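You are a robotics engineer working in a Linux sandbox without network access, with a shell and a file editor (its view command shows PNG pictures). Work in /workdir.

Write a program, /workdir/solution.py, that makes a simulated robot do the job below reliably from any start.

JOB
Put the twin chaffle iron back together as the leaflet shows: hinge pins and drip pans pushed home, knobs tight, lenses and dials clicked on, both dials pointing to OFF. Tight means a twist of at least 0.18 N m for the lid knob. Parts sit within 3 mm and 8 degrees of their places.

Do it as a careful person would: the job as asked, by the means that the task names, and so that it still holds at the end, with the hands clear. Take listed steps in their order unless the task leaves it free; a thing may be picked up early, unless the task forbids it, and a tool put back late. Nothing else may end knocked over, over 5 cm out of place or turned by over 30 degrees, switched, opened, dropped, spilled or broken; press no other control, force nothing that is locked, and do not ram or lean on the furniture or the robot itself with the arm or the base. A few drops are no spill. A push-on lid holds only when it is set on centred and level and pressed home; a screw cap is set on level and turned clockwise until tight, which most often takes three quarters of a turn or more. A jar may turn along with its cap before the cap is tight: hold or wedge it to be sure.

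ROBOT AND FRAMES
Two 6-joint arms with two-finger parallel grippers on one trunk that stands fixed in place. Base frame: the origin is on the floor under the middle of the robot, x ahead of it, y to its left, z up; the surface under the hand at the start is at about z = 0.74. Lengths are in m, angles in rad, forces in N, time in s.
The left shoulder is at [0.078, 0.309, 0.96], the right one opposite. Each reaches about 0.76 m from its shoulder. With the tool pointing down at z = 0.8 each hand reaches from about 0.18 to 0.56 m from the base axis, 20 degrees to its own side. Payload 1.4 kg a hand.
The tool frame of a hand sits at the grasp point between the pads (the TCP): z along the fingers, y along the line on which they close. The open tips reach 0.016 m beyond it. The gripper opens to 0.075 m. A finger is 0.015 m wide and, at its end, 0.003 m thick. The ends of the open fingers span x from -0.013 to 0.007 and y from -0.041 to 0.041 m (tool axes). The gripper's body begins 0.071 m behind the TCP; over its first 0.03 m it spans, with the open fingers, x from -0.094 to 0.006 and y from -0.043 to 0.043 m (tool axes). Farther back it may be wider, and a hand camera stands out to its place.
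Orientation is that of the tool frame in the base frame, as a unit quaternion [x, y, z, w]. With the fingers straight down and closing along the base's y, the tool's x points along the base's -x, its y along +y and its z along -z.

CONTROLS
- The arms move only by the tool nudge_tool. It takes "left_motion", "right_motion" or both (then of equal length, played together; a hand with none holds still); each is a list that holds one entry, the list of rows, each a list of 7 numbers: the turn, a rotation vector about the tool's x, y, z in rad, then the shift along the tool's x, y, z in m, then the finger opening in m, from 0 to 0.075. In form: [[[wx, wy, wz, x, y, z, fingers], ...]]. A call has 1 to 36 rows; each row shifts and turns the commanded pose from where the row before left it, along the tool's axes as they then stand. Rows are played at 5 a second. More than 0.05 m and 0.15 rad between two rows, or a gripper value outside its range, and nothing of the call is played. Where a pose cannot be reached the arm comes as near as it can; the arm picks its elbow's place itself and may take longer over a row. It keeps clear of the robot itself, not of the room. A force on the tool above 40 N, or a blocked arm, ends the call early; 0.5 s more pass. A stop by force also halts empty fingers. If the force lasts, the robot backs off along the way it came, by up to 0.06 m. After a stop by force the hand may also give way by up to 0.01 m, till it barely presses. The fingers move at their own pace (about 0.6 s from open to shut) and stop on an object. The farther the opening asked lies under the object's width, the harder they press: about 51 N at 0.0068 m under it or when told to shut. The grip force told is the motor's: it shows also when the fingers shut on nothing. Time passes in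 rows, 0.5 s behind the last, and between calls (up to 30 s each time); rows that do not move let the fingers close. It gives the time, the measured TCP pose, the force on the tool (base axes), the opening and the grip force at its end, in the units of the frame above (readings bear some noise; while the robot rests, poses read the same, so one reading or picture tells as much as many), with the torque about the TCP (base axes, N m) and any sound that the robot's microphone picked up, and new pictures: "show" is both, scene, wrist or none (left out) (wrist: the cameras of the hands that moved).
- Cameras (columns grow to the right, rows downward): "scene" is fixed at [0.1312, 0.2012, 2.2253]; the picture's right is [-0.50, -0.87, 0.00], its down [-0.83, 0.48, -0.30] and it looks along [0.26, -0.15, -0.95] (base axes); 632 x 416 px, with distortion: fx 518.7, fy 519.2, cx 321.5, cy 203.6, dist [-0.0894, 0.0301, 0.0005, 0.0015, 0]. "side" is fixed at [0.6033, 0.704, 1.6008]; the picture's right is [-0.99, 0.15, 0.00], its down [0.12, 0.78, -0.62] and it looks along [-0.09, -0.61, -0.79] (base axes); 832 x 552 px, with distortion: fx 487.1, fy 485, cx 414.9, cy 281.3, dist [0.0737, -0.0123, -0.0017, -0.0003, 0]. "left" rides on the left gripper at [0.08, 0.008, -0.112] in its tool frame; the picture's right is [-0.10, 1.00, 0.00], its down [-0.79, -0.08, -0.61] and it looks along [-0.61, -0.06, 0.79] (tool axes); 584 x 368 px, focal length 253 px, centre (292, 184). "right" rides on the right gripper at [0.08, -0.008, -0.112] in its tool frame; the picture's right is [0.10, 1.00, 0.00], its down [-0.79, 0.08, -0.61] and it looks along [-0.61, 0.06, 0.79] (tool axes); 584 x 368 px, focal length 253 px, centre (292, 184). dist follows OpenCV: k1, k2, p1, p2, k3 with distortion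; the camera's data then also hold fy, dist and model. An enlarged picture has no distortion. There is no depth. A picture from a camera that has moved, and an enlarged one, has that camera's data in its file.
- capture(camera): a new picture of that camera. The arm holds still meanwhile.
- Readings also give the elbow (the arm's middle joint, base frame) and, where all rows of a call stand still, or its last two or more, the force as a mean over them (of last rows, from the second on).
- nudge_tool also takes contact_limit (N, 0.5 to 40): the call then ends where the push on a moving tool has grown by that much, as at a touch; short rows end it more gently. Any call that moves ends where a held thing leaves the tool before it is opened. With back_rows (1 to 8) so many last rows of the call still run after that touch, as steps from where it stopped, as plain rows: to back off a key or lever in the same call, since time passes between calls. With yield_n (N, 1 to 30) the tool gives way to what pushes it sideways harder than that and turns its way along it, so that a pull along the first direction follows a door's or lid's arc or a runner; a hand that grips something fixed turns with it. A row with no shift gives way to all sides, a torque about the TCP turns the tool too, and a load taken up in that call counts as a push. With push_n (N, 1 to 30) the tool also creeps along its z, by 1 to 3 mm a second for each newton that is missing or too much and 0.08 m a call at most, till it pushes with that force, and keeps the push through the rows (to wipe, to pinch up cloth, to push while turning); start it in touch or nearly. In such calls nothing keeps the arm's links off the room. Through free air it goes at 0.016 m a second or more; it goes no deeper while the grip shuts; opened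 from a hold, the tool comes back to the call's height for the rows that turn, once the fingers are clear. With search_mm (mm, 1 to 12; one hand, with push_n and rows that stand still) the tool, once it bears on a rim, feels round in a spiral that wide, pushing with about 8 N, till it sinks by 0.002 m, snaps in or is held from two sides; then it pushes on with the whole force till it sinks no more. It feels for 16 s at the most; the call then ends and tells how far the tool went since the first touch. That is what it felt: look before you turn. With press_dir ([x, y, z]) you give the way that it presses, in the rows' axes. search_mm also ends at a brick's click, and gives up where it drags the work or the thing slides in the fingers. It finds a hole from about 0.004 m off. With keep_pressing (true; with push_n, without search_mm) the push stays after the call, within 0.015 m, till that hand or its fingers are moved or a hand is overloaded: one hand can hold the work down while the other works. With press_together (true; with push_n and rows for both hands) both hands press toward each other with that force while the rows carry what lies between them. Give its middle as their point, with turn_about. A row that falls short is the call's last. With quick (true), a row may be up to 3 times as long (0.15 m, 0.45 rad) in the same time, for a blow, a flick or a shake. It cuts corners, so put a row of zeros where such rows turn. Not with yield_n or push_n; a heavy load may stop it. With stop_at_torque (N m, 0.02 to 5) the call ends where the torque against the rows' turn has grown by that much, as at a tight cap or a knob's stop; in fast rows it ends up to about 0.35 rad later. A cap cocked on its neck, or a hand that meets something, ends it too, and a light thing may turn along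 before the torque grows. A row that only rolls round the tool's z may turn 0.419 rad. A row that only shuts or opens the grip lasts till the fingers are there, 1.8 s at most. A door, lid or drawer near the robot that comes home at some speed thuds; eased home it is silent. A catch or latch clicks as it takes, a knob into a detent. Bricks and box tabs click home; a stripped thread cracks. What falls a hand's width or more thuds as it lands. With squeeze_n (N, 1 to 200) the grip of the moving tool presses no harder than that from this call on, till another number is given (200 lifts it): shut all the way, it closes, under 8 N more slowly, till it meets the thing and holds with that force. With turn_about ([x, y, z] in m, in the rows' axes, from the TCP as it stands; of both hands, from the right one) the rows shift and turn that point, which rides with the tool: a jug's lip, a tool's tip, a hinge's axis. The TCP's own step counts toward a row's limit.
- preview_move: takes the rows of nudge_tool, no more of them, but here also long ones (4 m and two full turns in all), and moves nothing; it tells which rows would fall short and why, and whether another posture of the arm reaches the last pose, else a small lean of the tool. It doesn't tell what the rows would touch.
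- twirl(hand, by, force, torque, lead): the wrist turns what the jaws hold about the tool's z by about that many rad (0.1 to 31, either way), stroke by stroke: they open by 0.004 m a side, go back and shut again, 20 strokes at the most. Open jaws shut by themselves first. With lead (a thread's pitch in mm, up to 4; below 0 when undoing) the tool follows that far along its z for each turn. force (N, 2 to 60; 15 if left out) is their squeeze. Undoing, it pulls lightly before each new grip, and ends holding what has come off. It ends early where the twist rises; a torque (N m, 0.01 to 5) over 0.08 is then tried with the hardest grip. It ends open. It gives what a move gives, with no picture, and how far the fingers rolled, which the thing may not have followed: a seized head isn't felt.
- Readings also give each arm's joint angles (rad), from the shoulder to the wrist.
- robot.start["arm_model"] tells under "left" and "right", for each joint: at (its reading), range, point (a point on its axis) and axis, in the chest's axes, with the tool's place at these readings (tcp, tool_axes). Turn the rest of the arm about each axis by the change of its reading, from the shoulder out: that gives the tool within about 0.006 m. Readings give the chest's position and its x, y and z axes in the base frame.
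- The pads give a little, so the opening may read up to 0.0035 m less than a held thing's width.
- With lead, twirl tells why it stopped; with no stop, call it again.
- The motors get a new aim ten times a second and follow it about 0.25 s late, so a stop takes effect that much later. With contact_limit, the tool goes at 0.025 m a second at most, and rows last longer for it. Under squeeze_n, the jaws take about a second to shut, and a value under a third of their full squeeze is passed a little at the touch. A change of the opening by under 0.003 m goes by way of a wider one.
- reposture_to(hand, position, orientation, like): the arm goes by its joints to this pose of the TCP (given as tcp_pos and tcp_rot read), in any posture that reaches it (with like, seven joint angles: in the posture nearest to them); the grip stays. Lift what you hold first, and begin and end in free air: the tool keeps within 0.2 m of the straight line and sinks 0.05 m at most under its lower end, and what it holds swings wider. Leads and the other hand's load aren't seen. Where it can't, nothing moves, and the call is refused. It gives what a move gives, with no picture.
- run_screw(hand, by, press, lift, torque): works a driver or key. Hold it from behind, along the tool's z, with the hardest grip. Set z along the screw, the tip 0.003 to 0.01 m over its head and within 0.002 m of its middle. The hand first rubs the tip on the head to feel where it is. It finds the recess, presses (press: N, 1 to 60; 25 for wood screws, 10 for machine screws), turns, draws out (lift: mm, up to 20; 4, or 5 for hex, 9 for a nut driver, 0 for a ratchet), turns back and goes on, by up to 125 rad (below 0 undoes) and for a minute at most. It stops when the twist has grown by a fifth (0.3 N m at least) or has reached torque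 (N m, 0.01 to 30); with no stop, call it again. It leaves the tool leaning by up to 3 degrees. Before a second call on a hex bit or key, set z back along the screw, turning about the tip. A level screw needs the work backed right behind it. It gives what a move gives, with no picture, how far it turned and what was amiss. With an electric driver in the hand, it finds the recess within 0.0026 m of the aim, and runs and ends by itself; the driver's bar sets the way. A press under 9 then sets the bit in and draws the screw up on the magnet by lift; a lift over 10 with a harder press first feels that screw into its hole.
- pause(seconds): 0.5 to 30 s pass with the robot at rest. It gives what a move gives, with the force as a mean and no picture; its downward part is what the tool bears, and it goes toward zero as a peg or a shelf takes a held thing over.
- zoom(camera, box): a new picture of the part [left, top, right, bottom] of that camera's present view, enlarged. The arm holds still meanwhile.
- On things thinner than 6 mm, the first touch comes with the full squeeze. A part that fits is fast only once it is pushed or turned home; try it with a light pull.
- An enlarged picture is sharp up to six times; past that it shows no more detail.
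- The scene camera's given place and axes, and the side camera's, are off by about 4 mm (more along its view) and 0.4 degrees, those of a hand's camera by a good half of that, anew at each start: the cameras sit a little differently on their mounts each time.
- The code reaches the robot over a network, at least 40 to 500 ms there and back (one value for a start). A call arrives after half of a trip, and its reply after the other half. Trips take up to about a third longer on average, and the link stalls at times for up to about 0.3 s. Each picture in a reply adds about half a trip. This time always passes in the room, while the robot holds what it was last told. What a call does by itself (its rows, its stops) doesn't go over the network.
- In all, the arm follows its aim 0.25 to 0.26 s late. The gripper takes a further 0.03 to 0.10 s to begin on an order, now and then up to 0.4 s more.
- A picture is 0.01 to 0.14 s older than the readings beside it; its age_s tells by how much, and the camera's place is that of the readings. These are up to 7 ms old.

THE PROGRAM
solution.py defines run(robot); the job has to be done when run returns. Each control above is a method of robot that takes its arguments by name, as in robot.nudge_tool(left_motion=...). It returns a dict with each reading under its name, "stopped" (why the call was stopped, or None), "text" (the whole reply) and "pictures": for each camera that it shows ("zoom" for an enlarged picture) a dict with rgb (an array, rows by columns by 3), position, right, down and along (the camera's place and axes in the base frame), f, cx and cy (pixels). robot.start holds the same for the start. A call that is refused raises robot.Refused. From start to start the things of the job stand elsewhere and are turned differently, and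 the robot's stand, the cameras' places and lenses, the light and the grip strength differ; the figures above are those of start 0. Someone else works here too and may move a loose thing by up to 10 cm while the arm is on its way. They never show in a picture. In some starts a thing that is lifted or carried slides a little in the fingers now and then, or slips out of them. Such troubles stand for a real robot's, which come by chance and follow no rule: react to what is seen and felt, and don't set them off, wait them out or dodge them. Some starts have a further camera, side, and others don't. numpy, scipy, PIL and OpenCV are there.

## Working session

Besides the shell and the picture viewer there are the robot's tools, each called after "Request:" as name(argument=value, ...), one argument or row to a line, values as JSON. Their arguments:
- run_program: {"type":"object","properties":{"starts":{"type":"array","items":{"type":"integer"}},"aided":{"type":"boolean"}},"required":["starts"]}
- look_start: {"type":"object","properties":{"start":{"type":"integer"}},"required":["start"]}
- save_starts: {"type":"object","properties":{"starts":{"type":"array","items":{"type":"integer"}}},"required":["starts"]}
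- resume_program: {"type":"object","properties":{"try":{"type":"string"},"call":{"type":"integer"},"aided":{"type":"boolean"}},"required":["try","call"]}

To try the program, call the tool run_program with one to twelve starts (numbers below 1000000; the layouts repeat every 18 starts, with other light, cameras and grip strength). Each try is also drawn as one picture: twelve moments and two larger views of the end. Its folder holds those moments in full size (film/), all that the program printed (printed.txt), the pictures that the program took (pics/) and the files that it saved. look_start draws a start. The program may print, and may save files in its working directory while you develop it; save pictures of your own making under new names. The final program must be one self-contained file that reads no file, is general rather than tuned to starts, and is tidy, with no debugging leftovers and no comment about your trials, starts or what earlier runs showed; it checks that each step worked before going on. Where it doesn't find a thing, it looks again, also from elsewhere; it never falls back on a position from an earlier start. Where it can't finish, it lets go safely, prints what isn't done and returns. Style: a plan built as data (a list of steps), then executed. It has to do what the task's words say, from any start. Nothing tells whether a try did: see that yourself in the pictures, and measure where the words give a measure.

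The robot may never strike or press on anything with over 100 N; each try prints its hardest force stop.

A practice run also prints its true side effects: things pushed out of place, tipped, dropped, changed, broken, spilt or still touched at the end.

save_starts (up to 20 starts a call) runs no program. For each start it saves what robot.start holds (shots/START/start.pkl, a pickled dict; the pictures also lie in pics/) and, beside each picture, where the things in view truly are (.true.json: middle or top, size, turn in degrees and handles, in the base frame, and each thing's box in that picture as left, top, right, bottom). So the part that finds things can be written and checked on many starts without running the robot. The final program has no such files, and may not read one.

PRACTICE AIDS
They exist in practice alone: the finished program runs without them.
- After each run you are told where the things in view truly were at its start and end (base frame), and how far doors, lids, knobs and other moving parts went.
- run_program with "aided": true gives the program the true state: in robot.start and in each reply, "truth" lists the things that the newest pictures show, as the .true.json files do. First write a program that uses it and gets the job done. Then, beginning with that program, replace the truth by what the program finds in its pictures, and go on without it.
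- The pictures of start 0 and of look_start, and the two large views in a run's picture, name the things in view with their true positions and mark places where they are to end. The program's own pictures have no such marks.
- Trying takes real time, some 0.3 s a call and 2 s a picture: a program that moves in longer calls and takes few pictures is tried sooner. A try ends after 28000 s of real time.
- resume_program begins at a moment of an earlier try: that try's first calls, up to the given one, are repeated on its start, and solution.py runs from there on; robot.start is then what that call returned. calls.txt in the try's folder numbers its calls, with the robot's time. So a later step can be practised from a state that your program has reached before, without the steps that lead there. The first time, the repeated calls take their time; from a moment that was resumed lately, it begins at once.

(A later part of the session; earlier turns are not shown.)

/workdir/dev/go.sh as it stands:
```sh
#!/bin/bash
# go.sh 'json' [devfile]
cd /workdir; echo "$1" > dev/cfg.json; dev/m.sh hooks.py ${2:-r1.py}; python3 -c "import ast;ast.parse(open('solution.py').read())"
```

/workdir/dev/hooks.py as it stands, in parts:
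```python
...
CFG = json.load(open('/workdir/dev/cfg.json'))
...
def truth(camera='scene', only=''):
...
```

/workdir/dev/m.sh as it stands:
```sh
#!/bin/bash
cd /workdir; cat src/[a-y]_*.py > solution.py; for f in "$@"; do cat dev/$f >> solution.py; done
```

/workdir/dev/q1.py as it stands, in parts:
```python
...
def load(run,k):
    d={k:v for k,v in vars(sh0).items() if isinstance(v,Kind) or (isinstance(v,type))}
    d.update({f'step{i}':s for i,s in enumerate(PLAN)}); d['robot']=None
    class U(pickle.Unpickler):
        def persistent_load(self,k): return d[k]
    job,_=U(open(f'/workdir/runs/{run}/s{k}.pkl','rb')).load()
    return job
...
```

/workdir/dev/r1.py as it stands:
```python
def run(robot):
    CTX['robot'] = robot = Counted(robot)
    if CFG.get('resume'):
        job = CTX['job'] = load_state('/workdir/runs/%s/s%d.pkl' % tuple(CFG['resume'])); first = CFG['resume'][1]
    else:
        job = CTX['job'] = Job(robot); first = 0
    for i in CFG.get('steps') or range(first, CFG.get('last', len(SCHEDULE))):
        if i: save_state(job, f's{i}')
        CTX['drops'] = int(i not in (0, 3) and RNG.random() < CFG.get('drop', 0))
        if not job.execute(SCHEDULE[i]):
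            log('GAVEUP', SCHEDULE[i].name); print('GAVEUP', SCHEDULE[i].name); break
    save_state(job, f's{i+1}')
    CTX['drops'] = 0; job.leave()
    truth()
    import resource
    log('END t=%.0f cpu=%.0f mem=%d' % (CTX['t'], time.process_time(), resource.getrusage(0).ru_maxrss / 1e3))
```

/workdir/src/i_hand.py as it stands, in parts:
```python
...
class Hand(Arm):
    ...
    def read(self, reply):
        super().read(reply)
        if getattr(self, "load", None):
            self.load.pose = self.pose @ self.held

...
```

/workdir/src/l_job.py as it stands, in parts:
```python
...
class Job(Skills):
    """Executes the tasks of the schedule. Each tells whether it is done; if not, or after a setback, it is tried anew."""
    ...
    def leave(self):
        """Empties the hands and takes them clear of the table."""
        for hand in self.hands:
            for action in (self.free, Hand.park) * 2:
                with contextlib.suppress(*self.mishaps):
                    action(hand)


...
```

```bash
cd /workdir; cat src/e_arm.py; sed -n 150,222p src/a_geom.py
```

```text
# ---------------------------------------------------------------- one arm

STIFFNESS = np.array([80.0, 80.0, 80.0, 10.0, 10.0, 10.0])
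WIDE = 0.075


def quaternion_turn(quaternion):
    x, y, z, w = quaternion
    return rotation(unit([x, y, z]) * 2 * math.atan2(math.sqrt(x * x + y * y + z * z), w))


def turn_quaternion(matrix):
    vector = rotation_vector(matrix)
    angle = np.linalg.norm(vector)
    return [*(unit(vector) * math.sin(angle / 2)), math.cos(angle / 2)]


def weight_torques(side, joints):
    """Rough torques (N m) that the arm's own weight puts on its joints."""
    pose, points, axes = chain(side, joints)
    masses = np.array([0.0, 1.3, 1.0, 0.45, 0.4, 0.65])
    middles = np.vstack([(points[:4] + points[1:5]) / 2, points[4] + np.outer((0.02, 0.08), pose[:3, 2])])
    beyond = np.cumsum(masses[::-1])[::-1]
    moment = np.cumsum((middles * masses[:, None])[::-1], 0)[::-1] - points * beyond[:, None]
    return 9.81 * (moment[:, 0] * axes[:, 1] - moment[:, 1] * axes[:, 0])


class Calibration:
    """Where the tool truly is for given joint readings: a Kalman filter over the arm's hidden errors.

    The state holds, for each joint, an offset, a sag under weight, a scale error, play and a passing
    error, and then the errors of the arm's foot and of the tool's seat.
    """
    MIDDLE = np.array([0.0, 0.4, 1.6, 0.7, 1.57, 0.0])
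    JOINTS, PASSING, FOOT, SEAT = slice(0, 30), slice(24, 30), slice(30, 36), slice(36, 42)
    DRIFT = np.array([1.0, 1.0, 1.0, 1.8, 1.8, 1.8]) * 1e-3

    def __init__(self, side):
        self.side, self.state, self.way = side, np.zeros(42), np.zeros(6)
        self.state[6:24] = np.array([0, 0.7, 0, 5, 5, 0, 0, -1, 0, 0, -5, 0, -2.3, -0.5, -0.2, -0.3, -0.7, -0.4]) * 1e-3
        self.cover = np.diag(np.r_[[0.03] * 6, 0, 1e-3, 2e-3, 5e-3, 4e-3, 2e-3, [4e-3] * 6, [6e-4] * 6,
                                   self.DRIFT, [6e-3] * 3, 6e-3, 0.015, 6e-3, [2e-3] * 3, [5e-3] * 3] ** 2)

    def terms(self, joints):
        return np.hstack([np.diag(t) for t in (np.ones(6), weight_torques(self.side, joints),
                                                joints - self.MIDDLE, self.way, np.ones(6))])

    def errors(self, joints):
        return self.terms(joints) @ self.state[self.JOINTS]

    def ends(self):
        foot = shift(shoulder(self.side))
        return twisted(foot, self.state[self.FOOT]) @ inverse(foot), twisted(np.eye(4), self.state[self.SEAT])

    def tool(self, joints):
        """The true tool pose and how it changes with the state."""
        foot, seat = self.ends()
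        pose, points, axes = chain(self.side, joints + self.errors(joints))
        slope = np.hstack([jacobian(points, axes, pose[:3, 3]) @ self.terms(joints),
                           carry_twist(pose[:3, 3] - shoulder(self.side)), np.kron(np.eye(2), pose[:3, :3])])
        return foot @ pose @ seat, slope

    def true_joints(self, poses):
        foot, seat = self.ends()
        return solve_joints(self.side, inverse(foot) @ poses @ inverse(seat))

    def room(self, poses):
        """The room to spare, for the joints and from the robot's body, at each of these true tool poses."""
        true = self.true_joints(poses)
        read = true - self.errors(self.MIDDLE)
        room = np.minimum(joint_room(true), joint_room(read))
        near = (room > 0) & (poses[..., 0, 3] < 0.42)
        gaps = np.minimum(body_gap(poses[near]) + 3 * MM, body_gap(chain(self.side, read[near])[0]) - 3 * MM)
        room[near] = np.minimum(room[near], 10 * gaps)
        return room

    def joints(self, pose):
        """The joint readings at which the tool is truly at this pose."""
        true = self.true_joints(pose)
        return true - self.errors(true - self.errors(true))

    def take_up_play(self, change):
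        self.way = np.clip(self.way + change / 3e-3, -1, 1)

    def moved(self, distance):
        """The passing errors are forgotten as the joints move on."""
        keep = np.ones(42)
        keep[self.PASSING] = 0.9 * math.exp(-distance / 0.4)
        self.state *= keep
        self.cover *= np.outer(keep, keep)
        self.cover[self.PASSING, self.PASSING] += np.diag(self.DRIFT ** 2 * (1 - keep[self.PASSING] ** 2))

    def update(self, joints, seen, info):
        """Takes in a tool pose that was seen with this information matrix."""
        before = self.state.copy()
        for _ in range(3):
            pose, slope = self.tool(joints)
            gain = self.cover @ slope.T @ np.linalg.solve(info @ slope @ self.cover @ slope.T + np.eye(6), info)
            self.state = before + gain @ (twist_between(pose, seen) + slope @ (self.state - before))
        self.cover -= gain @ slope @ self.cover
        self.cover = 0.5 * (self.cover + self.cover.T) + np.diag(np.r_[[2e-4] * 6, np.zeros(36)] ** 2)


class Lag:
    """How far the joints stay behind their commands: a Kalman filter over their sags, their frictions and the load's weight."""
    SCATTER = np.diag([0.9e-3, 3e-3, 1.3e-3, 1.8e-3, 0.8e-3, 1e-3]) ** 2
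    WOBBLE = spread(0.55, 0.11)
    DRIFT = np.diag(np.r_[0.5, 1.5, 1.5, 1.5, 0.5, 0.5, [0.2] * 6, 0] * 1e-3) ** 2

    def __init__(self):
        self.state = np.array([0, -2, -1.5, 0, 0, 0, 3.7, 13.5, 7.5, 6, 4.3, 5.5, 0]) * 1e-3
        self.cover = np.diag(np.array([1, 3, 3, 3, 1, 1, 1, 2, 2, 2, 1, 1, 0]) * 1e-3) ** 2

    def weigh(self, newtons, doubt):
        self.cover[-1] = self.cover[:, -1] = 0
        self.state[-1], self.cover[-1, -1] = newtons, doubt ** 2

    def learn(self, terms, lags, going, slope):
        """Takes in the lags of the joints that were going; the slope is that of the tool's pose by the joints."""
        noise = np.linalg.inv(slope.T @ np.linalg.solve(self.WOBBLE, slope) + np.eye(6) / 0.04 ** 2) + self.SCATTER
        terms, miss = terms[going], (lags - terms @ self.state)[going]
        trust = np.linalg.inv(terms @ self.cover @ terms.T + noise[going][:, going])
        gain = self.cover @ terms.T @ trust / max(1.0, miss @ trust @ miss / 15)
        self.state += gain @ miss
        self.cover -= gain @ terms @ self.cover


class Arm:
    """Moves one arm in true poses, allowing for its hidden errors, soft joints and friction."""
    STILL = np.array([0.6, 1.0, 1.2, 2.0, 2.0, 3.0]) * 1e-3

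    def __init__(self, robot, name):
        self.robot, self.name, self.side = robot, name, 1 if name == "left" else -1
        self.calibration, self.lag = Calibration(self.side), Lag()
        self.opening, self.joints, self.burden, self.heard = WIDE, None, np.zeros(3), ""
        self.read(robot.start)
        self.aim, self.in_step = self.joints.copy(), False

    def read(self, reply):
        pose = shift(np.array(reply[self.name + "_tcp_pos"], float))
        pose[:3, :3] = quaternion_turn(reply[self.name + "_tcp_rot"])
        joints = np.array(reply[self.name + "_joint angles"], float)[[0, 1, 3, 4, 5, 6]]
        rough, points, axes = chain(self.side, joints)
        slope, trust = jacobian(points, axes, rough[:3, 3]), np.array([100, 100, 100, 2, 2, 2.0])
        joints += np.linalg.solve(slope.T * trust @ slope + np.eye(6), slope.T * trust @ twist_between(rough, pose))
        if self.joints is not None:
            self.calibration.moved(np.linalg.norm(joints - self.joints))
        self.joints, self.reply, self.width = joints, reply, float(reply[self.name + "_width"])

    @property
    def pose(self):
        return self.calibration.tool(self.joints)[0]

    def fall_in_step(self, joints):
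        """Goes to these joint angles by an absolute move, after which the commanded pose is known."""
        pose = chain(self.side, joints)[0]
        self.read(self.robot.reposture_to(hand=self.name, position=pose[:3, 3].tolist(),
                                          orientation=[float(v) for v in turn_quaternion(pose[:3, :3])],
                                          like=np.insert(joints, 2, 0.0).tolist()))
        self.aim, self.in_step = joints.copy(), True

    def play(self, aims, opening=None, **options):
        """Plays commanded joint angles, a row each; a stop of any kind is a setback."""
        self.opening = self.opening if opening is None else float(np.clip(opening, 0, WIDE))
        rows, last, before = [], self.aim, chain(self.side, self.aim)[0]
        for aim in np.clip(aims, JOINT_LOW + 0.003, JOINT_HIGH - 0.003):
            step = np.abs(aim - last)
            size = twist_between(before, chain(self.side, aim)[0])
            count = math.ceil(max(np.linalg.norm(size[:3]) / 0.044, np.linalg.norm(size[3:]) / 0.135, step.max() / 0.25, 1))
            for share in np.arange(1, count + 1) / count:
                pose = chain(self.side, last + share * (aim - last))[0]
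                change = inverse(before) @ pose
                rows.append([*rotation_vector(change[:3, :3]).tolist(), *change[:3, 3].tolist(), self.opening])
                before = pose
            last = aim
        for first in range(0, len(rows), 36):
            more = options if first + 36 >= len(rows) else {}
            self.read(self.robot.nudge_tool(**{self.name + "_motion": [rows[first:first + 36]]}, **more))
            self.heard += "".join(row for row in self.reply["text"].splitlines() if row.startswith("heard"))
            short = "out of reach" in self.reply["text"]
            if self.reply["stopped"] or short:
                self.aim, self.in_step = self.joints.copy(), "now the measured one" in str(self.reply["stopped"])
                if self.reply["stopped"] or np.abs(last - self.joints).max() > 0.12:
                    raise Setback(f"the {self.name} arm was stopped: {self.reply['stopped'] or 'out of reach'}")
                return
        self.aim = last

    def yielding(self, joints, wrench, at):
        """How far the commanded joints must lead to put this force and torque on a point (in tool axes)."""
        pose, points, axes = chain(self.side, joints)
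        return jacobian(points, axes, apply(pose, at)).T @ wrench / STIFFNESS

    def lag_terms(self, joints, ways):
        return np.c_[np.eye(6), np.diag(ways), self.yielding(joints, np.r_[UP, 0, 0, 0], self.burden)]

    def follow(self, poses, wrench=None, at=(0, 0, 0), **options):
        """Passes true tool poses, a row each, leading each joint by its lag in the way that it goes.

        A wrench, built up over the first rows, presses on a point given in tool axes. With none the arm is
        in free air, and its lag is learnt.
        """
        if not self.in_step:
            self.fall_in_step(self.joints + self.lag.state[:6])
        aims, start, reached, ways = [], self.joints, self.joints, np.zeros(6)
        for i, pose in enumerate(poses):
            change = self.calibration.joints(pose) - reached
            going = np.abs(change) > self.STILL
            self.calibration.take_up_play(going * change)
            ways = np.where(going, np.sign(change), ways)
            reached = np.where(going, self.calibration.joints(pose), reached)
            push = 0 if wrench is None else self.yielding(reached, wrench, at) * min((i + 1) / min(len(poses), 6), 1)
            aims.append(reached + self.lag_terms(reached, ways) @ self.lag.state + push)
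        self.play(aims + aims[-1:], **options)
        self.lag.cover += Lag.DRIFT * min(0.02 + np.linalg.norm(self.joints - start), 1)
        if wrench is None and ways.any():
            pose, points, axes = chain(self.side, self.joints)
            self.lag.learn(self.lag_terms(self.joints, ways), self.aim - self.joints, ways != 0, jacobian(points, axes, pose[:3, 3]))


# ---------------------------------------------------------------- arm kinematics

JOINT_LOW = np.array([-2.583, -1.535, 0.035, -1.535, 0.035, -2.059])
JOINT_HIGH = np.array([3.019, 2.059, 3.054, 1.535, 3.106, 2.059])
UPPER_ARM, FOREARM, ELBOW_BEND = 0.264, math.hypot(0.245, 0.06), math.atan2(0.06, 0.245)
WRIST_LINK, TOOL_OFFSET = 0.074, np.array([0.044, 0.0, 0.1663])
LINK_OFFSETS = [shift(0.02, 0, 0), shift(0, 0, UPPER_ARM), shift(-0.06, 0, 0.245), shift(0, 0, WRIST_LINK),
                np.eye(4), shift(TOOL_OFFSET)]
JOINT_AXES = (2, 1, 1, 1, 0, 2)
POINTING_DOWN = np.diag([-1.0, 1.0, -1.0, 1.0])


def shoulder(side):
    """Side is 1 for the left arm and -1 for the right."""
    return np.array([0.06, 0.3 * side, 0.96])


def chain(side, joints):
    """Tool pose, joint positions and joint axes, for one row of joint angles or an array of them."""
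    signs = np.array([-side, 1, 1, 1, -side, -side])
    angles, pose = signs * (joints - (0, 0, 0, 0, math.pi / 2, 0)), shift(shoulder(side))
    points, axes = np.zeros((2,) + angles.shape + (3,))
    for i, axis in enumerate(JOINT_AXES):
        points[..., i, :], axes[..., i, :] = pose[..., :3, 3], signs[i] * pose[..., :3, axis]
        pose = pose @ turn(axis, angles[..., i]) @ LINK_OFFSETS[i]
    return pose, points, axes


def jacobian(points, axes, at):
    return np.vstack([np.cross(axes, at - points).T, axes.T])


def solve_joints(side, poses):
    """Joint angles for one tool pose or an array of them; the arm is stretched toward what is out of reach."""
    turns = poses[..., :3, :3]
    wrist = poses[..., :3, 3] - turns @ TOOL_OFFSET - shoulder(side)
    swing = np.arctan2(wrist[..., 1], wrist[..., 0])
    local = turn(2, -swing)[..., :3, :3] @ turns
    pitch = np.arctan2(local[..., 0, 2], local[..., 2, 2]) % (2 * math.pi)
    lean = -np.arcsin(np.clip(local[..., 1, 2], -1, 1))
    roll = np.arctan2(local[..., 1, 0], local[..., 1, 1])
    out = np.hypot(wrist[..., 0], wrist[..., 1]) - 0.02 - WRIST_LINK * np.sin(pitch)
    up = wrist[..., 2] - WRIST_LINK * np.cos(pitch)
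    cosine = (out ** 2 + up ** 2 - UPPER_ARM ** 2 - FOREARM ** 2) / (2 * UPPER_ARM * FOREARM)
    elbow = np.arccos(np.clip(cosine, -1, math.cos(0.16)))
    lift = np.arctan2(out, up) - np.arctan2(FOREARM * np.sin(elbow), UPPER_ARM + FOREARM * np.cos(elbow))
    return np.stack([-side * swing, lift, elbow + ELBOW_BEND, pitch - lift - elbow - ELBOW_BEND,
                     math.pi / 2 - side * lean, -side * roll], -1)


def joint_room(joints):
    """How far the joints are from their ends (rad) and the arm from its full stretch (dm); negative if beyond."""
    room = np.minimum(joints - JOINT_LOW, JOINT_HIGH - joints).min(-1)
    return np.minimum(room, 10 * (UPPER_ARM + FOREARM) * (math.cos(0.08) - np.cos((joints[..., 2] - ELBOW_BEND) / 2)))


def body_gap(tools):
    """How far the hand, at each tool pose, is from being held off by the arms' feet or the shelf that they stand on."""
    balls = [(x, side * y, z, radius) for side in (1, -1)
             for x, y, z, radius in ((-77, 48, -58, 18), (-4, 48, -58, 18), (82, 8, -125, 17), (-7, 39, 12, 2), (-25, 30, -24, 34))]
    balls = np.array(balls + [(-44, 0, -125, 45), (-44, 0, -185, 45)]) * MM
    x, y, z = np.moveaxis(apply(tools, balls[:, :3]), -1, 0)
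    shelf = np.linalg.norm(np.maximum([x - 0.16, np.abs(y) - 0.432, z - 0.862], 0), axis=0)
    foot = np.maximum(np.hypot(x - 0.06, np.abs(y) - 0.3) - 0.055, z - 1.012)
    return (np.minimum(shelf, foot) - balls[:, 3]).min(-1)


def hand_turn(heading, tilt):
    """Fingers down with the camera at the back, leaning by tilt toward the heading."""
    return turn(2, heading) @ turn(1, -np.asarray(tilt, float)) @ POINTING_DOWN
```

```bash
cd /workdir; grep -A14 "DROPPED lid knob" runs/032_start13/log.txt | cut -c1-190 | head -24; echo; grep -A12 "DROPPED lid knob" runs/032_start15/log.txt | cut -c1-190 | head -30; echo; grep -A12 "DROPPED lid knob" runs/032_start16/log.txt | grep fall| cut -c1-190;  grep -A12 "DROPPED lamp lens" runs/032_start15/log.txt | grep fall| cut -c1-190; grep -A22 "DROPPED lower" runs/032_start12/log.txt | grep -E "fall|seek"| cut -c1-190
```

```text
  DROPPED lid knob rel [  3.  75. 147.]
  SETBACK fit the lid knob (left) dropped on purpose t=2519 call=1278
  LOST lid knob [433.6 -35.6 886.7] t=2520 call=1279
    true lid knob [-107. -194.   10.] tilt 0 yaw -1.0
 fall #224 lid knob seen=0.61 n=338 shows=1.11 d [ 75.3  20.7 -52.   57.2  82.9 -73.2] sd [1.  0.  4.8]
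 fall #225 lid knob seen=0.48 n=206 shows=0.8 d [ -7.8   7.5   3.7  30.9  23.7 -66.3] sd [0.3 0.3 0.4]
 fall #226 lid knob seen=0.97 n=40 shows=1.07 d [ 54.1   3.2 -85.6 -13.7  13.8  73.1] sd [2.5 1.1 3. ]
 fall #227 lid knob seen=0.67 n=191 shows=0.59 d [ -50.5  -33.5   66.7  -88.6   43.4 -105.2] sd [0.1 0.5 0.4]
  survey base(432,-110) knob(323,-301) dial(398,250) pan(688,266) pan(714,-259) dial(270,112) lens(381,424) lens(269,-2)
MOVE t=2640 aside lid knob ('right', 8.2, [0.323, -0.301], 'grip', 576, 'tilt', 10, [0.32, -0.3])
  weight 0.18
  survey base(432,-110) knob(319,-302) dial(398,250) pan(688,266) pan(714,-259) dial(270,112) lens(381,424) lens(269,-2)
MOVE t=2695 aside heat dial ('left', 9.3, [0.398, 0.25], 'grip', 574, 'tilt', 0, [0.38, 0.25])
  weight -0.1
  survey base(432,-110) knob(319,-302) dial(376,249) pan(688,266) pan(714,-259) dial(270,112) lens(381,424) lens(269,-2)

  DROPPED lid knob rel [ -2.  97. 131.]
  SETBACK fit the lid knob (left) dropped on purpose t=4296 call=2485
  LOST lid knob [421.7 -67.9 872.5] t=4296 call=2486
    true lid knob [-119.  330.   10.] tilt 0 yaw 32.0
    true lid knob [-113.  253.   10.] tilt 0 yaw 40.0
 fall #387 lid knob seen=0.63 n=308 shows=1.09 d [  87.2    2.2  -37.2    1.8 -125.   126.4] sd [0.4 1.5 3.4]
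 fall #388 lid knob seen=0.95 n=102 shows=1.29 d [ 31.4 -12.2 -73.1 -29.7 -30.   88.3] sd [2.4 1.2 3. ]
 fall #389 lid knob seen=0.86 n=60 shows=1.13 d [ 26.9 -36.8  -8.5  58.1   5.7 -67.7] sd [2.9 1.8 2.8]
 fall #390 lid knob seen=0.12 n=285 shows=0.11 d [-20.2  91.2   7.3 -26.3  38.1  97.4] sd [0.3 1.  0.9]
  survey base(424,-165) dial(420,176) lens(277,-375) dial(361,75) pan(662,284) pan(714,-244) knob(305,166) knob(310,89) lens(284,117)
MOVE t=4399 aside heat dial ('left', 9.2, [0.42, 0.176], 'grip', 259, 'tilt', 0, [0.42, 0.18])
  weight 0.7
  survey base(424,-165) dial(418,176) lens(277,-375) dial(361,75) pan(662,284) pan(714,-244) knob(305,166) knob(310,89) lens(284,117)
--
  DROPPED lid knob rel [ 24. 100. 137.]
  SETBACK fit the lid knob (right) dropped on purpose t=4808 call=2741
  LOST lid knob [445.7 -65.6 876.3] t=4809 call=2742
    true lid knob [  4. 163.  10.] tilt 0 yaw 9.0
    true lid knob [ 12.  75. 103.] tilt 0 yaw -80.0
 fall #437 lid knob seen=0.73 n=302 shows=1.27 d [ 63.6 -25.5 -39.5 -95.5 -70.7 -43.6] sd [0.4 1.6 3.6]
 fall #438 lid knob seen=0.95 n=48 shows=1.16 d [ 27.   26.1 -58.4   1.8  44.4 172.2] sd [2.4 1.3 2.8]
 fall #439 lid knob seen=0.46 n=275 shows=0.8 d [ -16.3  -53.4   52.8   -6.   -11.8 -102.1] sd [0.1 0.4 0.5]
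 fall #440 lid knob seen=0.81 n=74 shows=1.09 d [   7.5   -1.6  -50.9   -2.6  -17.1 -163.9] sd [1.8 1.5 2. ]
  survey base(424,-165) dial(418,176) lens(280,-373) dial(380,75) pan(662,284) pan(714,-244) knob(428,-2) lens(284,117)
MOVE t=4912 aside heat dial ('left', 9.4, [0.418, 0.176], 'grip', 196, 'tilt', 0, [0.42, 0.18])
  weight -0.1
  survey base(424,-165) dial(417,175) lens(280,-373) dial(380,75) pan(662,284) pan(714,-244) knob(428,-2) lens(284,117)

 fall #235 lid knob seen=0.54 n=240 shows=0.84 d [ 25.8  42.9  -3.3   7.4 -21.8 -56.6] sd [1.  0.1 2.7]
 fall #236 lid knob seen=0.71 n=182 shows=1.19 d [ -2.9   6.2  -8.2 -65.4  13.6 111.2] sd [0.2 0.2 0.3]
 fall #237 lid knob seen=0.61 n=197 shows=1.0 d [ -1.6 -15.1  -3.3   9.5   3.4  59.5] sd [0.2 0.2 0.3]
 fall #238 lid knob seen=0.43 n=214 shows=0.61 d [-24.  -30.6 -28.5  36.9  29.5 -45.8] sd [0.3 1.  0.6]
 fall #489 lamp lens seen=0.84 n=104 shows=1.09 d [ 14.6  37.1 -18.  122.1 -87.8   4.8] sd [ 2.8  5.2 11.1]
 fall #490 lamp lens seen=0.79 n=170 shows=1.26 d [  -5.7  -11.2  -32.2 -118.2   83.5   -8.3] sd [0.4 0.2 0.8]
 fall #491 lamp lens seen=0.82 n=130 shows=1.26 d [  1.2  -0.1  -4.2  -0.2   5.2 -20.8] sd [0.8 0.5 1.1]
 fall #22 lower plate seen=0.46 n=690 shows=0.76 d [-14.3  -4.5 -68.8   4.1 -26.9 -36.9] sd [0.5 0.3 1.3]
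 fall #23 lower plate seen=0.54 n=462 shows=0.79 d [ -0.   -2.7 -14.5   4.8  10.9  39.2] sd [0.1 0.  0.1]
 fall #24 lower plate seen=0.49 n=648 shows=0.81 d [  1.  112.2  14.   -2.1  -2.7 -84.1] sd [0.1 0.5 0.2]
 fall #25 lower plate seen=0.79 n=355 shows=1.27 d [  9.6 -13.1  25.2  -8.4  34.4 -35.7] sd [1.  0.9 0.8]
 fall #73 lower plate seen=0.48 n=790 shows=0.89 d [-27.6 -45.4 -61.8  34.3   2.5 -12.4] sd [0.5 0.5 1.8]
 fall #74 lower plate seen=0.44 n=603 shows=0.81 d [-0.3 -0.2 -1.3  0.6 -0.9  0.7] sd [0.1 0.1 0.2]
```

```bash
cd /workdir; python3 - <<'EOF'
import pickle,numpy as np,cv2
L=[]
for r,n in (('16',236),('15',491),('12',23),('12',74),('13',224),('4',None)):
    import glob
    f=f'runs/032_start{r}/f/{n:03d}.pkl' if n else sorted(glob.glob(f'runs/032_start{r}/f/*.pkl'))[-1]
    d=pickle.load(open(f,'rb')); L.append(cv2.resize(d['views'][-1][0],(584,368)))
cv2.imwrite('/tmp/a.png',np.vstack([np.hstack(L[:3]),np.hstack(L[3:])])[...,::-1])
EOF
```

```text
(no output)
```

View /tmp/a.png

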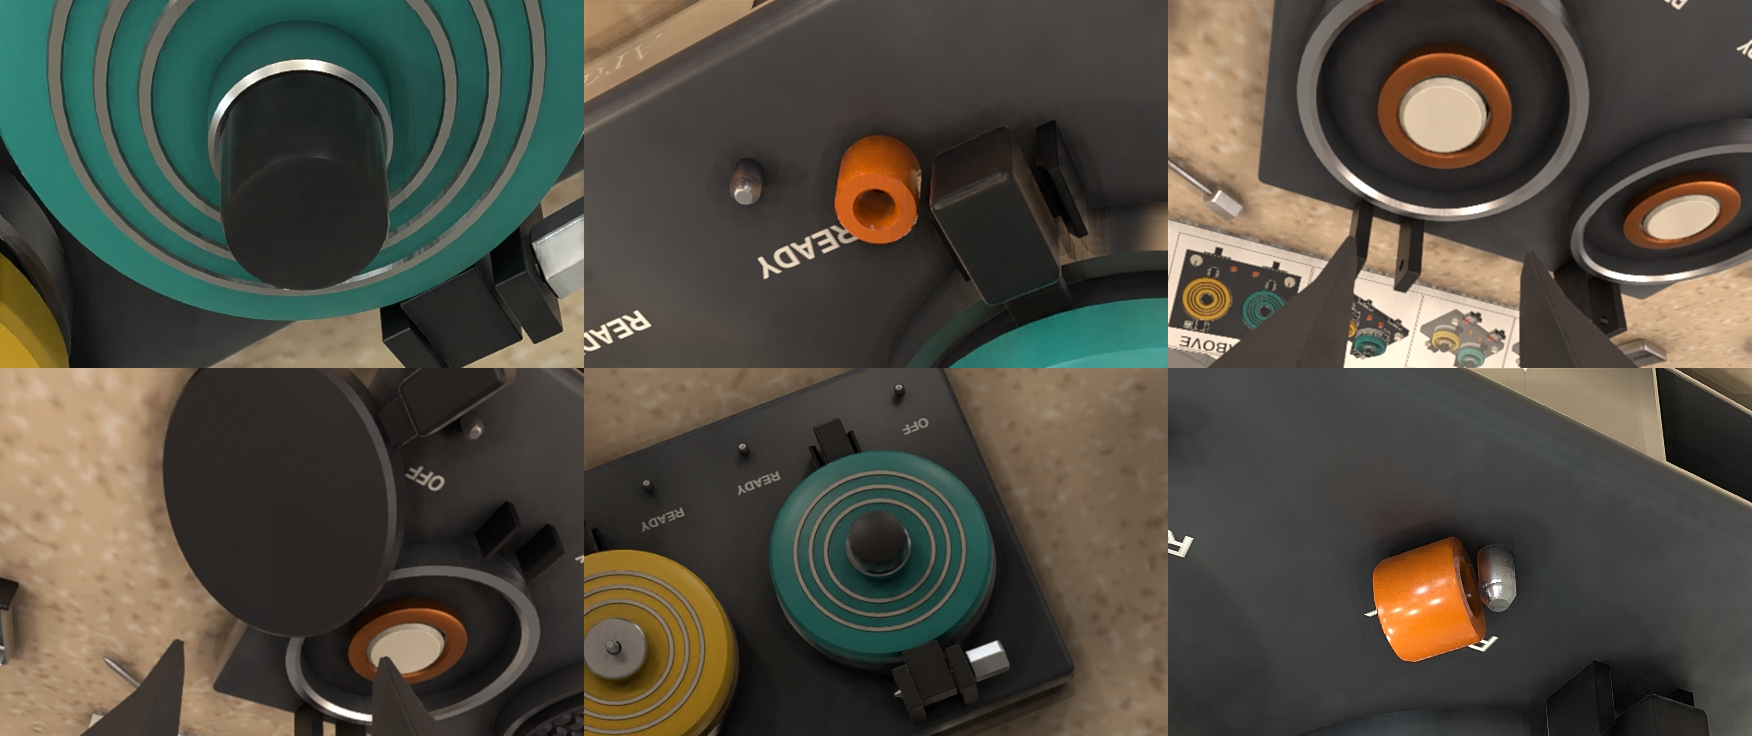

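```bash
cd /workdir; grep -B4 -A1 "did not close on the lid knob" runs/032_start4/log.txt | cut -c1-200; grep -B4 "did not close" runs/032_start16/log.txt runs/032_start15/log.txt -h| cut -c1-200 | head -12; grep -B12 "hinge pin (left) does not go in" runs/032_start15/log.txt | cut -c1-160; grep -B8 "passed its limit" runs/032_start13/log.txt | cut -c1-230
```

```text
 seated #170 hinge pin seen=0.68 n=188 shows=None d [ 0.2 -0.3 -0.9 -1.  -2.4 -0.5] sd [0.2 0.5 0.6]
  offset hinge pin right [ 0.1  0.  -0. ] 0.0 -0.0 0.5
STATE s12 call=801 t=1610 cpu=285
MOVE t=1610 lid knob (left) ('right', 3.8, [0.377, -0.154], 'grip', 499, 'tilt', 45, False)
  SETBACK fit the lid knob (left) the fingers did not close on the lid knob t=1632 call=812
    true lid knob [-230. -116.   10.] tilt 0 yaw 117.0
--
  survey base(579,-41) pan(672,180) pan(664,-271) knob(350,-155) knob(358,66) dial(339,175) dial(324,-269) lens(377,-228) lens(307,-4)
 seated #176 teal lid seen=0.64 n=1121 shows=None d [-0.1 -1.   0.1 -1.   1.8 -1.1] sd [0.1 0.1 0.1]
  offset teal lid right [ 0.3  0.2 -0.1] 0.7 0.3 0.1
MOVE t=1709 lid knob (left) ('right', 4.1, [0.35, -0.155], 'grip', 205, 'tilt', 45, False)
  SETBACK fit the lid knob (left) the fingers did not close on the lid knob t=1732 call=853
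    true lid knob [-268. -107.   10.] tilt 0 yaw 119.0
--
  survey base(579,-40) pan(672,180) pan(664,-271) knob(312,-147) knob(358,66) dial(339,175) dial(324,-269) lens(377,-228) lens(307,-4)
 seated #182 teal lid seen=0.65 n=1225 shows=None d [ 0.  -0.  -0.1  0.1 -0.1 -1.7] sd [0.1 0.1 0.1]
  offset teal lid right [ 0.3  0.2 -0.3] 0.6 0.3 0.1
MOVE t=1816 lid knob (left) ('right', 4.1, [0.358, 0.066], 'grip', 646, 'tilt', 45, False)
  SETBACK fit the lid knob (left) the fingers did not close on the lid knob t=1837 call=893
    true lid knob [-268. -107.   10.] tilt 0 yaw 119.0
STATE s4 call=255 t=532 cpu=102
 seated #40 heating ring seen=0.80 n=404 shows=None d [ 0.3  0.3 -0.1  0.2  0.2  0. ] sd [0.1 0.1 0.2]
  offset heating ring left [0.5 0.8 0.8] 0.1 0.0 0.1
MOVE t=554 lower plate (left) ('left', 2.7, [0.5, 0.218], 'grip', 9, 'tilt', 10, False)
  SETBACK fit the lower plate (left) the fingers did not close on the lower plate t=568 call=269
--
  offset yellow lid right [ 0.5  0.2 -0.2] 0.5 0.4 0.0
STATE s10 call=1922 t=3256 cpu=522
MOVE t=3256 hinge pin (left) ('right', 20.8, [0.706, -0.354], 'grip', 59, 'tilt', 50, False)
 sight #292 hinge pin seen=0.32 n=320 shows=None d [ 2.2 -2.2 -0.7 -0.   0.1 -1.6] sd [0.4 0.4 0.3]
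  SETBACK fit the hinge pin (left) the fingers did not close on the hinge pin t=3286 call=1933
--
  peck [-1.3  1.8 23.8] 0.0 found [-1.1  1.4 27.5]
  peck [-1.5  1.1 26.5] 3 found [-1.9  1.2 26.3]
  peck [ 1.2 -1.1 31.5] 0.0 found [ 0.3 -0.5 29.9]
  peck [ 1.2 -1.1 21.9] 0.0 found [ 1.4 -1.6 27.2]
  peck [ 1.1 -1.7 26.2] 3 found [ 0.6 -1.9 26.2]
  peck [ 0.8  2.8 31.2] 0.0 found [-0.1  1.4 32.5]
  peck [ 0.8  2.8 24.5] 0.0 found [ 1.9  2.  27.6]
  peck [ 0.3  2.9 15.6] 0.0 found [ 0.3  2.3 27. ]
  peck [ 0.5  2.2 26. ] 3 found [-0.9  1.6 24.7]
  peck [-2.2 -0.4 31. ] 0.0 found [-0.9 -1.1 31.4]
  peck [-2.2 -0.4 23.7] 0.0 found [-1.8 -1.5 27.6]
  peck [-1.9 -1.3 26.6] 3 found [-1.4 -2.  26.3]
  SETBACK fit the hinge pin (left) the hinge pin (left) does not go in t=3733 call=2182
  peck [ 1.3 -2.5 20.6] 2.5 found [ 2.8 -2.6 21.3]
  peck [-1.3  4.1 14. ] 0.0 found [ 3.1 -2.3 21.9]
  peck [-1.3  4.1 13.9] 0.0 found [ 1.2 -3.1 21.4]
  peck [ 1.  -0.5 20.4] 2.5 found [ 2.4 -2.8 21.2]
  peck [-4.   0.8 14. ] 0.0 found [ 1.3 -3.4 21.8]
  peck [-4.   0.8 14.1] 0.0 found [ 1.4 -3.3 21.8]
  peck [-0.3 -2.3 20.8] 2.5 found [ 2.5 -3.  21.4]
  SETBACK fit the lid knob (left) the lid knob (left) does not go in t=3168 call=1598
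  SETBACK fit the lid knob (left) the right arm was stopped: stopped in row 1 (right hand): the force on the tool passed its limit at 40 N (the readings are from after the stop); the commanded pose is now the measured one t=3188 c
```

```bash
cd /workdir; sed -n '805,813p;846,854p;886,894p' runs/032_start4/calls.txt | cut -c1-220; sed -n '262,270p' runs/032_start16/calls.txt | cut -c1-200; ls runs/032_start4/pics | tail -3; ls runs/032_start4/; grep -n "" runs/032_start4/calls.txt | head -3 | cut -c1-200
```

```text
805 1621.2 s nudge_tool
806 1621.2 s capture
807 1621.5 s zoom
808 1623.9 s nudge_tool
809 1626.8 s nudge_tool
810 1629.8 s nudge_tool
811 1630.9 s nudge_tool
812 1631.9 s nudge_tool
813 1632.9 s nudge_tool
846 1722.2 s nudge_tool
847 1722.2 s capture
848 1722.6 s zoom
849 1724.9 s nudge_tool
850 1727.6 s nudge_tool
851 1730.2 s nudge_tool
852 1731.2 s nudge_tool
853 1732.2 s nudge_tool
854 1733.2 s nudge_tool
886 1827.3 s nudge_tool
887 1827.4 s capture
888 1827.7 s zoom
889 1829.9 s nudge_tool
890 1832.5 s nudge_tool
891 1835.1 s nudge_tool
892 1836.1 s nudge_tool
893 1837.3 s nudge_tool
894 1838.3 s nudge_tool
262 560.2 s zoom
263 562.3 s nudge_tool
264 562.4 s capture
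265 562.7 s zoom
266 565.0 s nudge_tool
267 566.2 s nudge_tool
268 567.2 s nudge_tool
269 568.2 s nudge_tool
270 569.4 s nudge_tool
995_right.png
996_zoom.json
996_zoom.png
calls.txt
f
film
film.png
log.txt
map.pkl
o
pics
printed.txt
s1.pkl
s10.pkl
s11.pkl
s12.pkl
s13.pkl
s14.pkl
s15.pkl
s2.pkl
s3.pkl
s4.pkl
s5.pkl
s6.pkl
s7.pkl
s8.pkl
s9.pkl
solution.py
1:1 1.3 s reposture_to
2:2 3.3 s reposture_to
3:3 3.4 s capture
```

```bash
cd /workdir; python3 - <<'EOF'
import json,glob,re,cv2,numpy as np
R='runs/032_start4'
calls=[l.split() for l in open(R+'/calls.txt')]
pics=sorted(glob.glob(R+'/pics/*.png'),key=lambda f:int(re.search(r'/(\d+)_',f).group(1)))
print(len(pics), sum(c[3] in('capture','zoom') for c in calls), pics[:6])
print(json.load(open(pics[10].replace('.png','.json'))).keys())
k=[int(c[0]) for c in calls if c[3] in('capture','zoom')]
off=len(pics)-len(k)
L=[cv2.resize(cv2.imread(pics[k.index(n)+off]),(584,368)) for n in (806,847,887,807,848,888)]
cv2.imwrite('/tmp/a.png',np.vstack([np.hstack(L[:3]),np.hstack(L[3:])]))
EOF
grep -A3 "MOVE t=19[0-9][0-9]" runs/032_start4/log.txt | cut -c1-150
```

```text
688 684 ['runs/032_start4/pics/1353_scene.png', 'runs/032_start4/pics/011_zoom.png', 'runs/032_start4/pics/408_zoom.png', 'runs/032_start4/pics/705_zoom.png', 'runs/032_start4/pics/1451_scene.png', 'runs/032_start4/pics/651_zoom.png']
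dict_keys(['position', 'right', 'down', 'along', 'f', 'cx', 'cy', 'age_s'])
MOVE t=1950 lid knob (left) ('right', 4.5, [0.325, 0.072], 'grip', 310, 'tilt', 45, False)
 base #194 base seen=0.00 n=0 shows=None d [-2.  -2.2 -0.2  0.   0.  -0.5] sd [2.3 2.3 1.2]
  peck [ 0.  0. 13.] 0.0 found [-0.5 -0.2 12.4]
  peck [0.  0.  4.4] 0.0 found [ 2.5  2.8 10.2]
```

View /tmp/a.png

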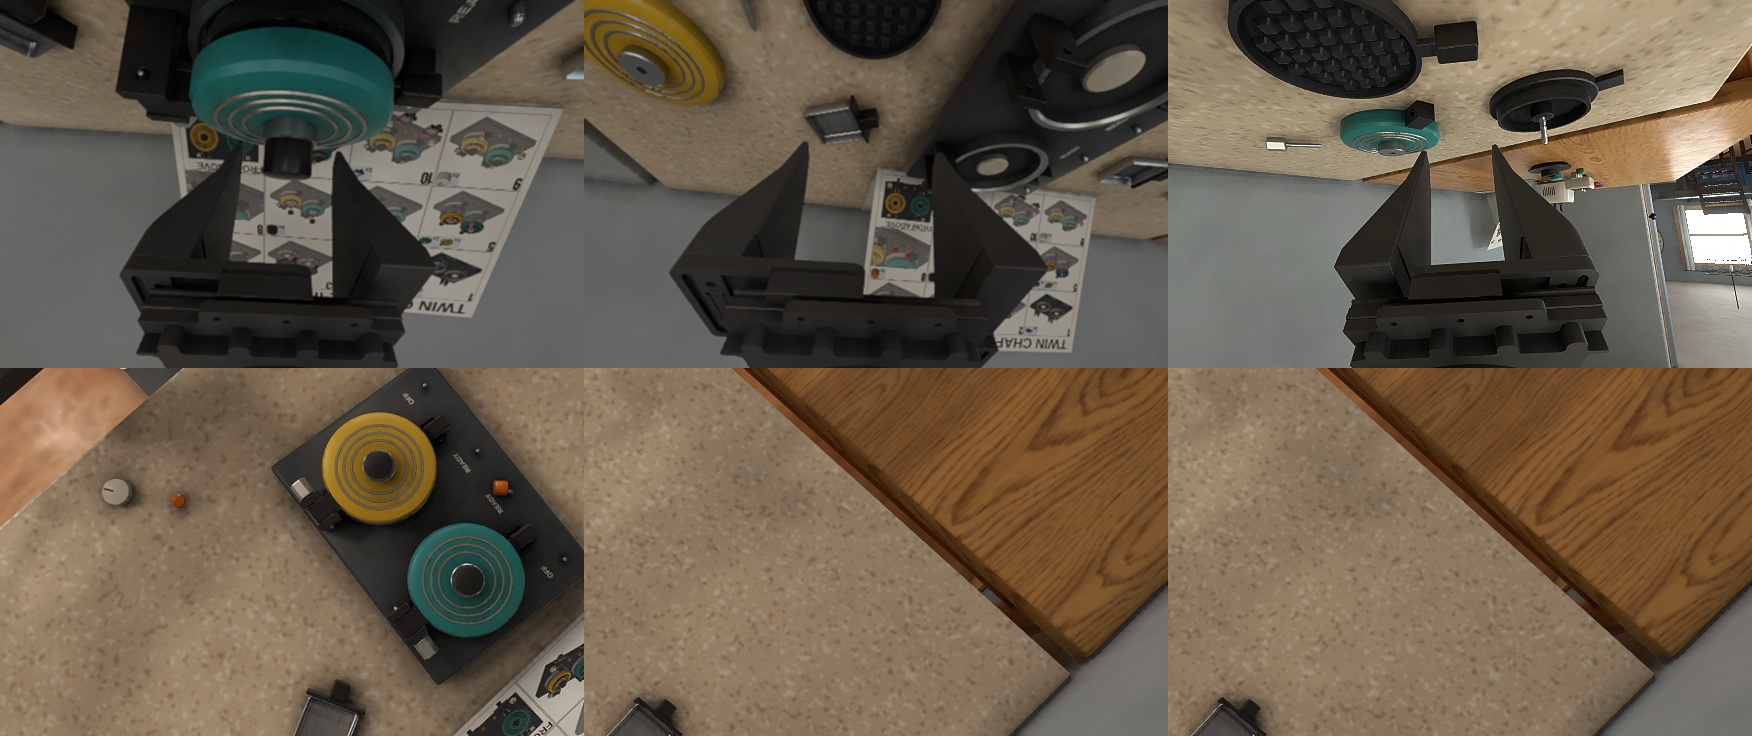

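```bash
cd /workdir; cat > dev/cp.py <<'EOF'
import sys,glob,os,cv2,numpy as np
R='/workdir/runs/'+sys.argv[1]
calls=[l.split() for l in open(R+'/calls.txt')]
pics=sorted(glob.glob(R+'/pics/*.png'),key=lambda f:int(os.path.basename(f).split('_')[0]))
k=[int(c[0]) for c in calls if c[3] in('capture','zoom')]
off=len(pics)-len(k)
L=[cv2.resize(cv2.imread(pics[int(np.searchsorted(k,int(n)))+off]),(500,315)) for n in sys.argv[2:]]
L+=[0*L[0]]*(-len(L)%3)
cv2.imwrite('/tmp/a.png',np.vstack([np.hstack(L[i:i+3]) for i in range(0,len(L),3)]))
EOF
python3 dev/cp.py 032_start4 806 847 887 807 848 888
```

```text
(no output)
```

View /tmp/a.png

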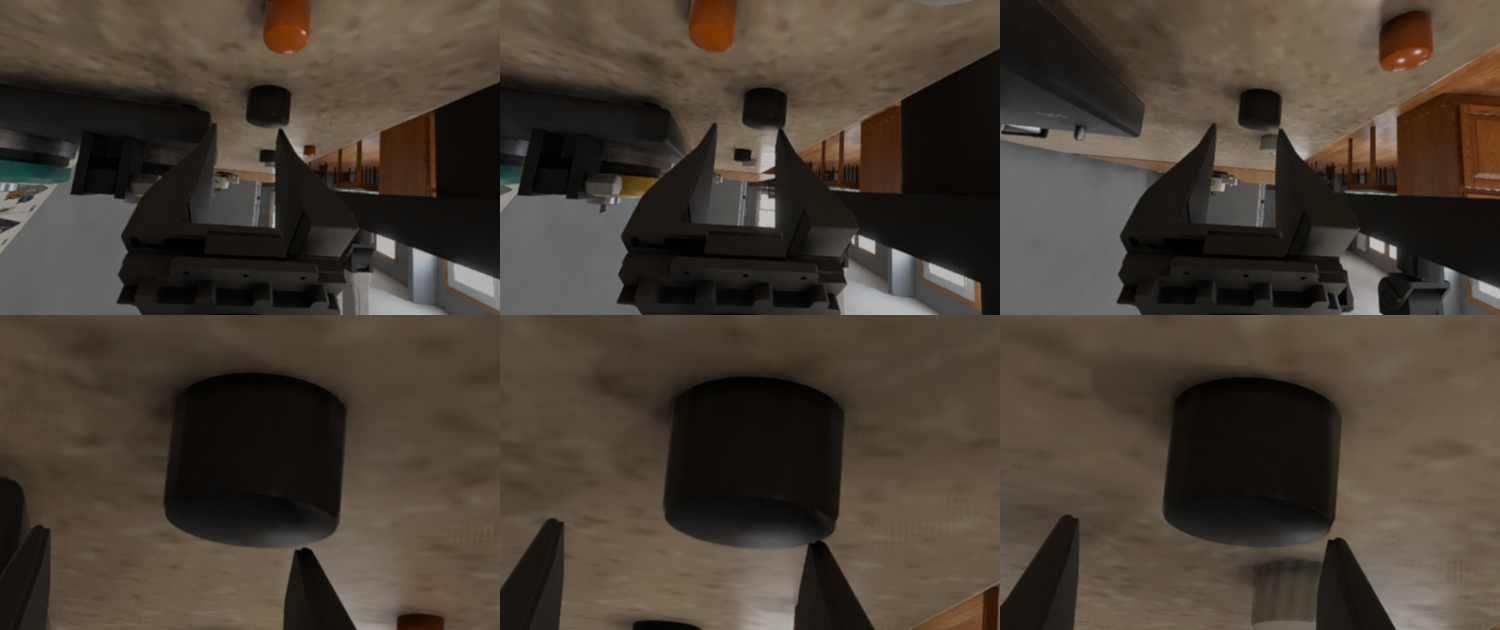

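```bash
cd /workdir; python3 - <<'EOF'
s=open('dev/r1.py').read()
s=s.replace("    for i in CFG.get('steps')","    Job.TRIES = CFG.get('tries', Job.TRIES)\n    for i in CFG.get('steps')")
s=s.replace("CTX['drops'] = 0; job.leave()\n    truth()","CTX['drops'] = 0\n    if not CFG.get('stay'): job.leave(); truth()")
open('dev/r1.py','w').write(s)
EOF
dev/go.sh '{"fits":1,"pics":2,"v":1,"resume":["032_start4",12],"steps":[12],"tries":1,"stay":1}'
```

```text
(no output)
```

Request:
resume_program(
  try="032_start4",
  call=801,
  aided=true,
)

```text
start 4: the program ran to its end; ended at 1648 s after 11 calls; force stops 0; side effects: none; picture: runs/033_start4/film.png
truly, at the start (base frame, m): twin chaffle iron base middle [0.579, -0.065, 0.781], turned 177.0 degrees; heating ring middle [0.488, 0.098, 0.744], turned -174.0 degrees; lower waffle plate middle [0.488, 0.21, 0.748], turned -91.0 degrees; upper waffle plate middle [0.396, 0.437, 0.764], turned 91.0 degrees; teal iron lid middle [0.566, 0.389, 0.755], turned 109.0 degrees; hinge pin middle [0.694, 0.333, 0.748], turned 126.0 degrees; drip pan middle [0.657, 0.171, 0.75], turned -174.0 degrees; heating ring middle [0.371, -0.093, 0.744], turned 94.0 degrees; lower waffle plate middle [0.487, -0.272, 0.748], turned -82.0 degrees; upper waffle plate middle [0.383, -0.437, 0.764], turned -6.0 degrees; yellow iron lid middle [0.598, -0.476, 0.755], turned 175.0 degrees; hinge pin middle [0.524, -0.366, 0.748], turned 7.0 degrees; drip pan middle [0.651, -0.277, 0.75], turned -154.0 degrees; lid knob middle [0.364, -0.161, 0.75], turned 119.0 degrees; heat dial middle [0.325, 0.168, 0.749], turned -5.0 degrees; lamp lens middle [0.293, -0.011, 0.747], turned -118.0 degrees
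truly, at the end (base frame, m): twin chaffle iron base middle [0.57, -0.051, 0.781], turned 174.0 degrees; heating ring middle [0.495, -0.058, 0.778], turned -161.0 degrees; lower waffle plate middle [0.647, -0.052, 0.795], turned 173.0 degrees; upper waffle plate middle [0.489, -0.062, 0.823], turned 175.0 degrees; teal iron lid middle [0.655, 0.048, 0.795], turned 157.0 degrees; hinge pin middle [0.351, -0.032, 0.748], turned 32.0 degrees; drip pan middle [0.657, 0.171, 0.75], turned -174.0 degrees; heating ring middle [0.642, -0.072, 0.779], turned 30.0 degrees; lower waffle plate middle [0.511, -0.043, 0.798], turned 173.0 degrees; upper waffle plate middle [0.64, -0.093, 0.82], turned 171.0 degrees; yellow iron lid middle [0.599, -0.476, 0.755], turned 175.0 degrees; hinge pin middle [0.53, -0.361, 0.748], turned 6.0 degrees; drip pan middle [0.651, -0.277, 0.75], turned -154.0 degrees; lid knob middle [0.364, -0.161, 0.75], turned 119.0 degrees; heat dial middle [0.325, 0.168, 0.749], turned -5.0 degrees; lamp lens middle [0.293, -0.011, 0.747], turned -118.0 degrees
GAVEUP fit the lid knob (left)
```

```bash
cd /workdir; cut -c1-200 runs/033*/log.txt | head -40
```

```text
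STATE s12 call=801 t=0 cpu=1
MOVE t=0 lid knob (left) ('right', 3.8, [0.377, -0.154], 'grip', 499, 'tilt', 45, False)
    follow r t=1615 n=20 err [ 96.6  -6.5  16.   -0.7 -20.5  -1.7] lag [ 35. -70.  72. 333. -60.  21.] F [ 2.  1. -1.] w=42.1 
    look right located=True innov [-0.1  0.1 -0.   0.   0.1  0. ]
 sight #1 lid knob seen=0.76 n=308 shows=None d [ 0.1 -0.4 -0.2 -0.  -0.   0.4] sd [0.1 0.2 0.2]
    follow r t=1621 n=16 err [111.1  -9.8  15.7  -0.6 -20.   -1.8] lag [ 53. -75. 151. 285. -50.  42.] F [-2. -0.  1.] w=42.1 
    look right located=True innov [-0.3  0.6  0.1  0.1  0.   0.1]
 sight #2 lid knob seen=0.78 n=308 shows=None d [-0.  -0.2 -0.3 -0.  -0.   0. ] sd [0.2 0.3 0.1]
    follow r t=1629 n=33 err [117.6 -10.5  15.7  -0.7 -19.8  -2. ] lag [ 55. -83. 188. 255. -52.  41.] F [-1. -0.  2.] w=42.1 
    follow r t=1637 n=33 err [116.4  -8.4  17.2  -0.5 -20.4  -1.8] lag [  51. -104.  173.  274.  -50.   40.] F [ 2.  0. -1.] w=42.1 
    follow r t=1645 n=33 err [116.9  -8.4  17.9  -0.5 -20.4  -1.8] lag [  51. -104.  176.  269.  -50.   41.] F [ 2. -0. -0.] w=42.1 
  SETBACK fit the lid knob (left) the fingers did not close on the lid knob t=1648 call=812
GAVEUP fit the lid knob (left)
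STATE s13 call=812 t=1648 cpu=3
END t=1648 cpu=3 mem=143
```

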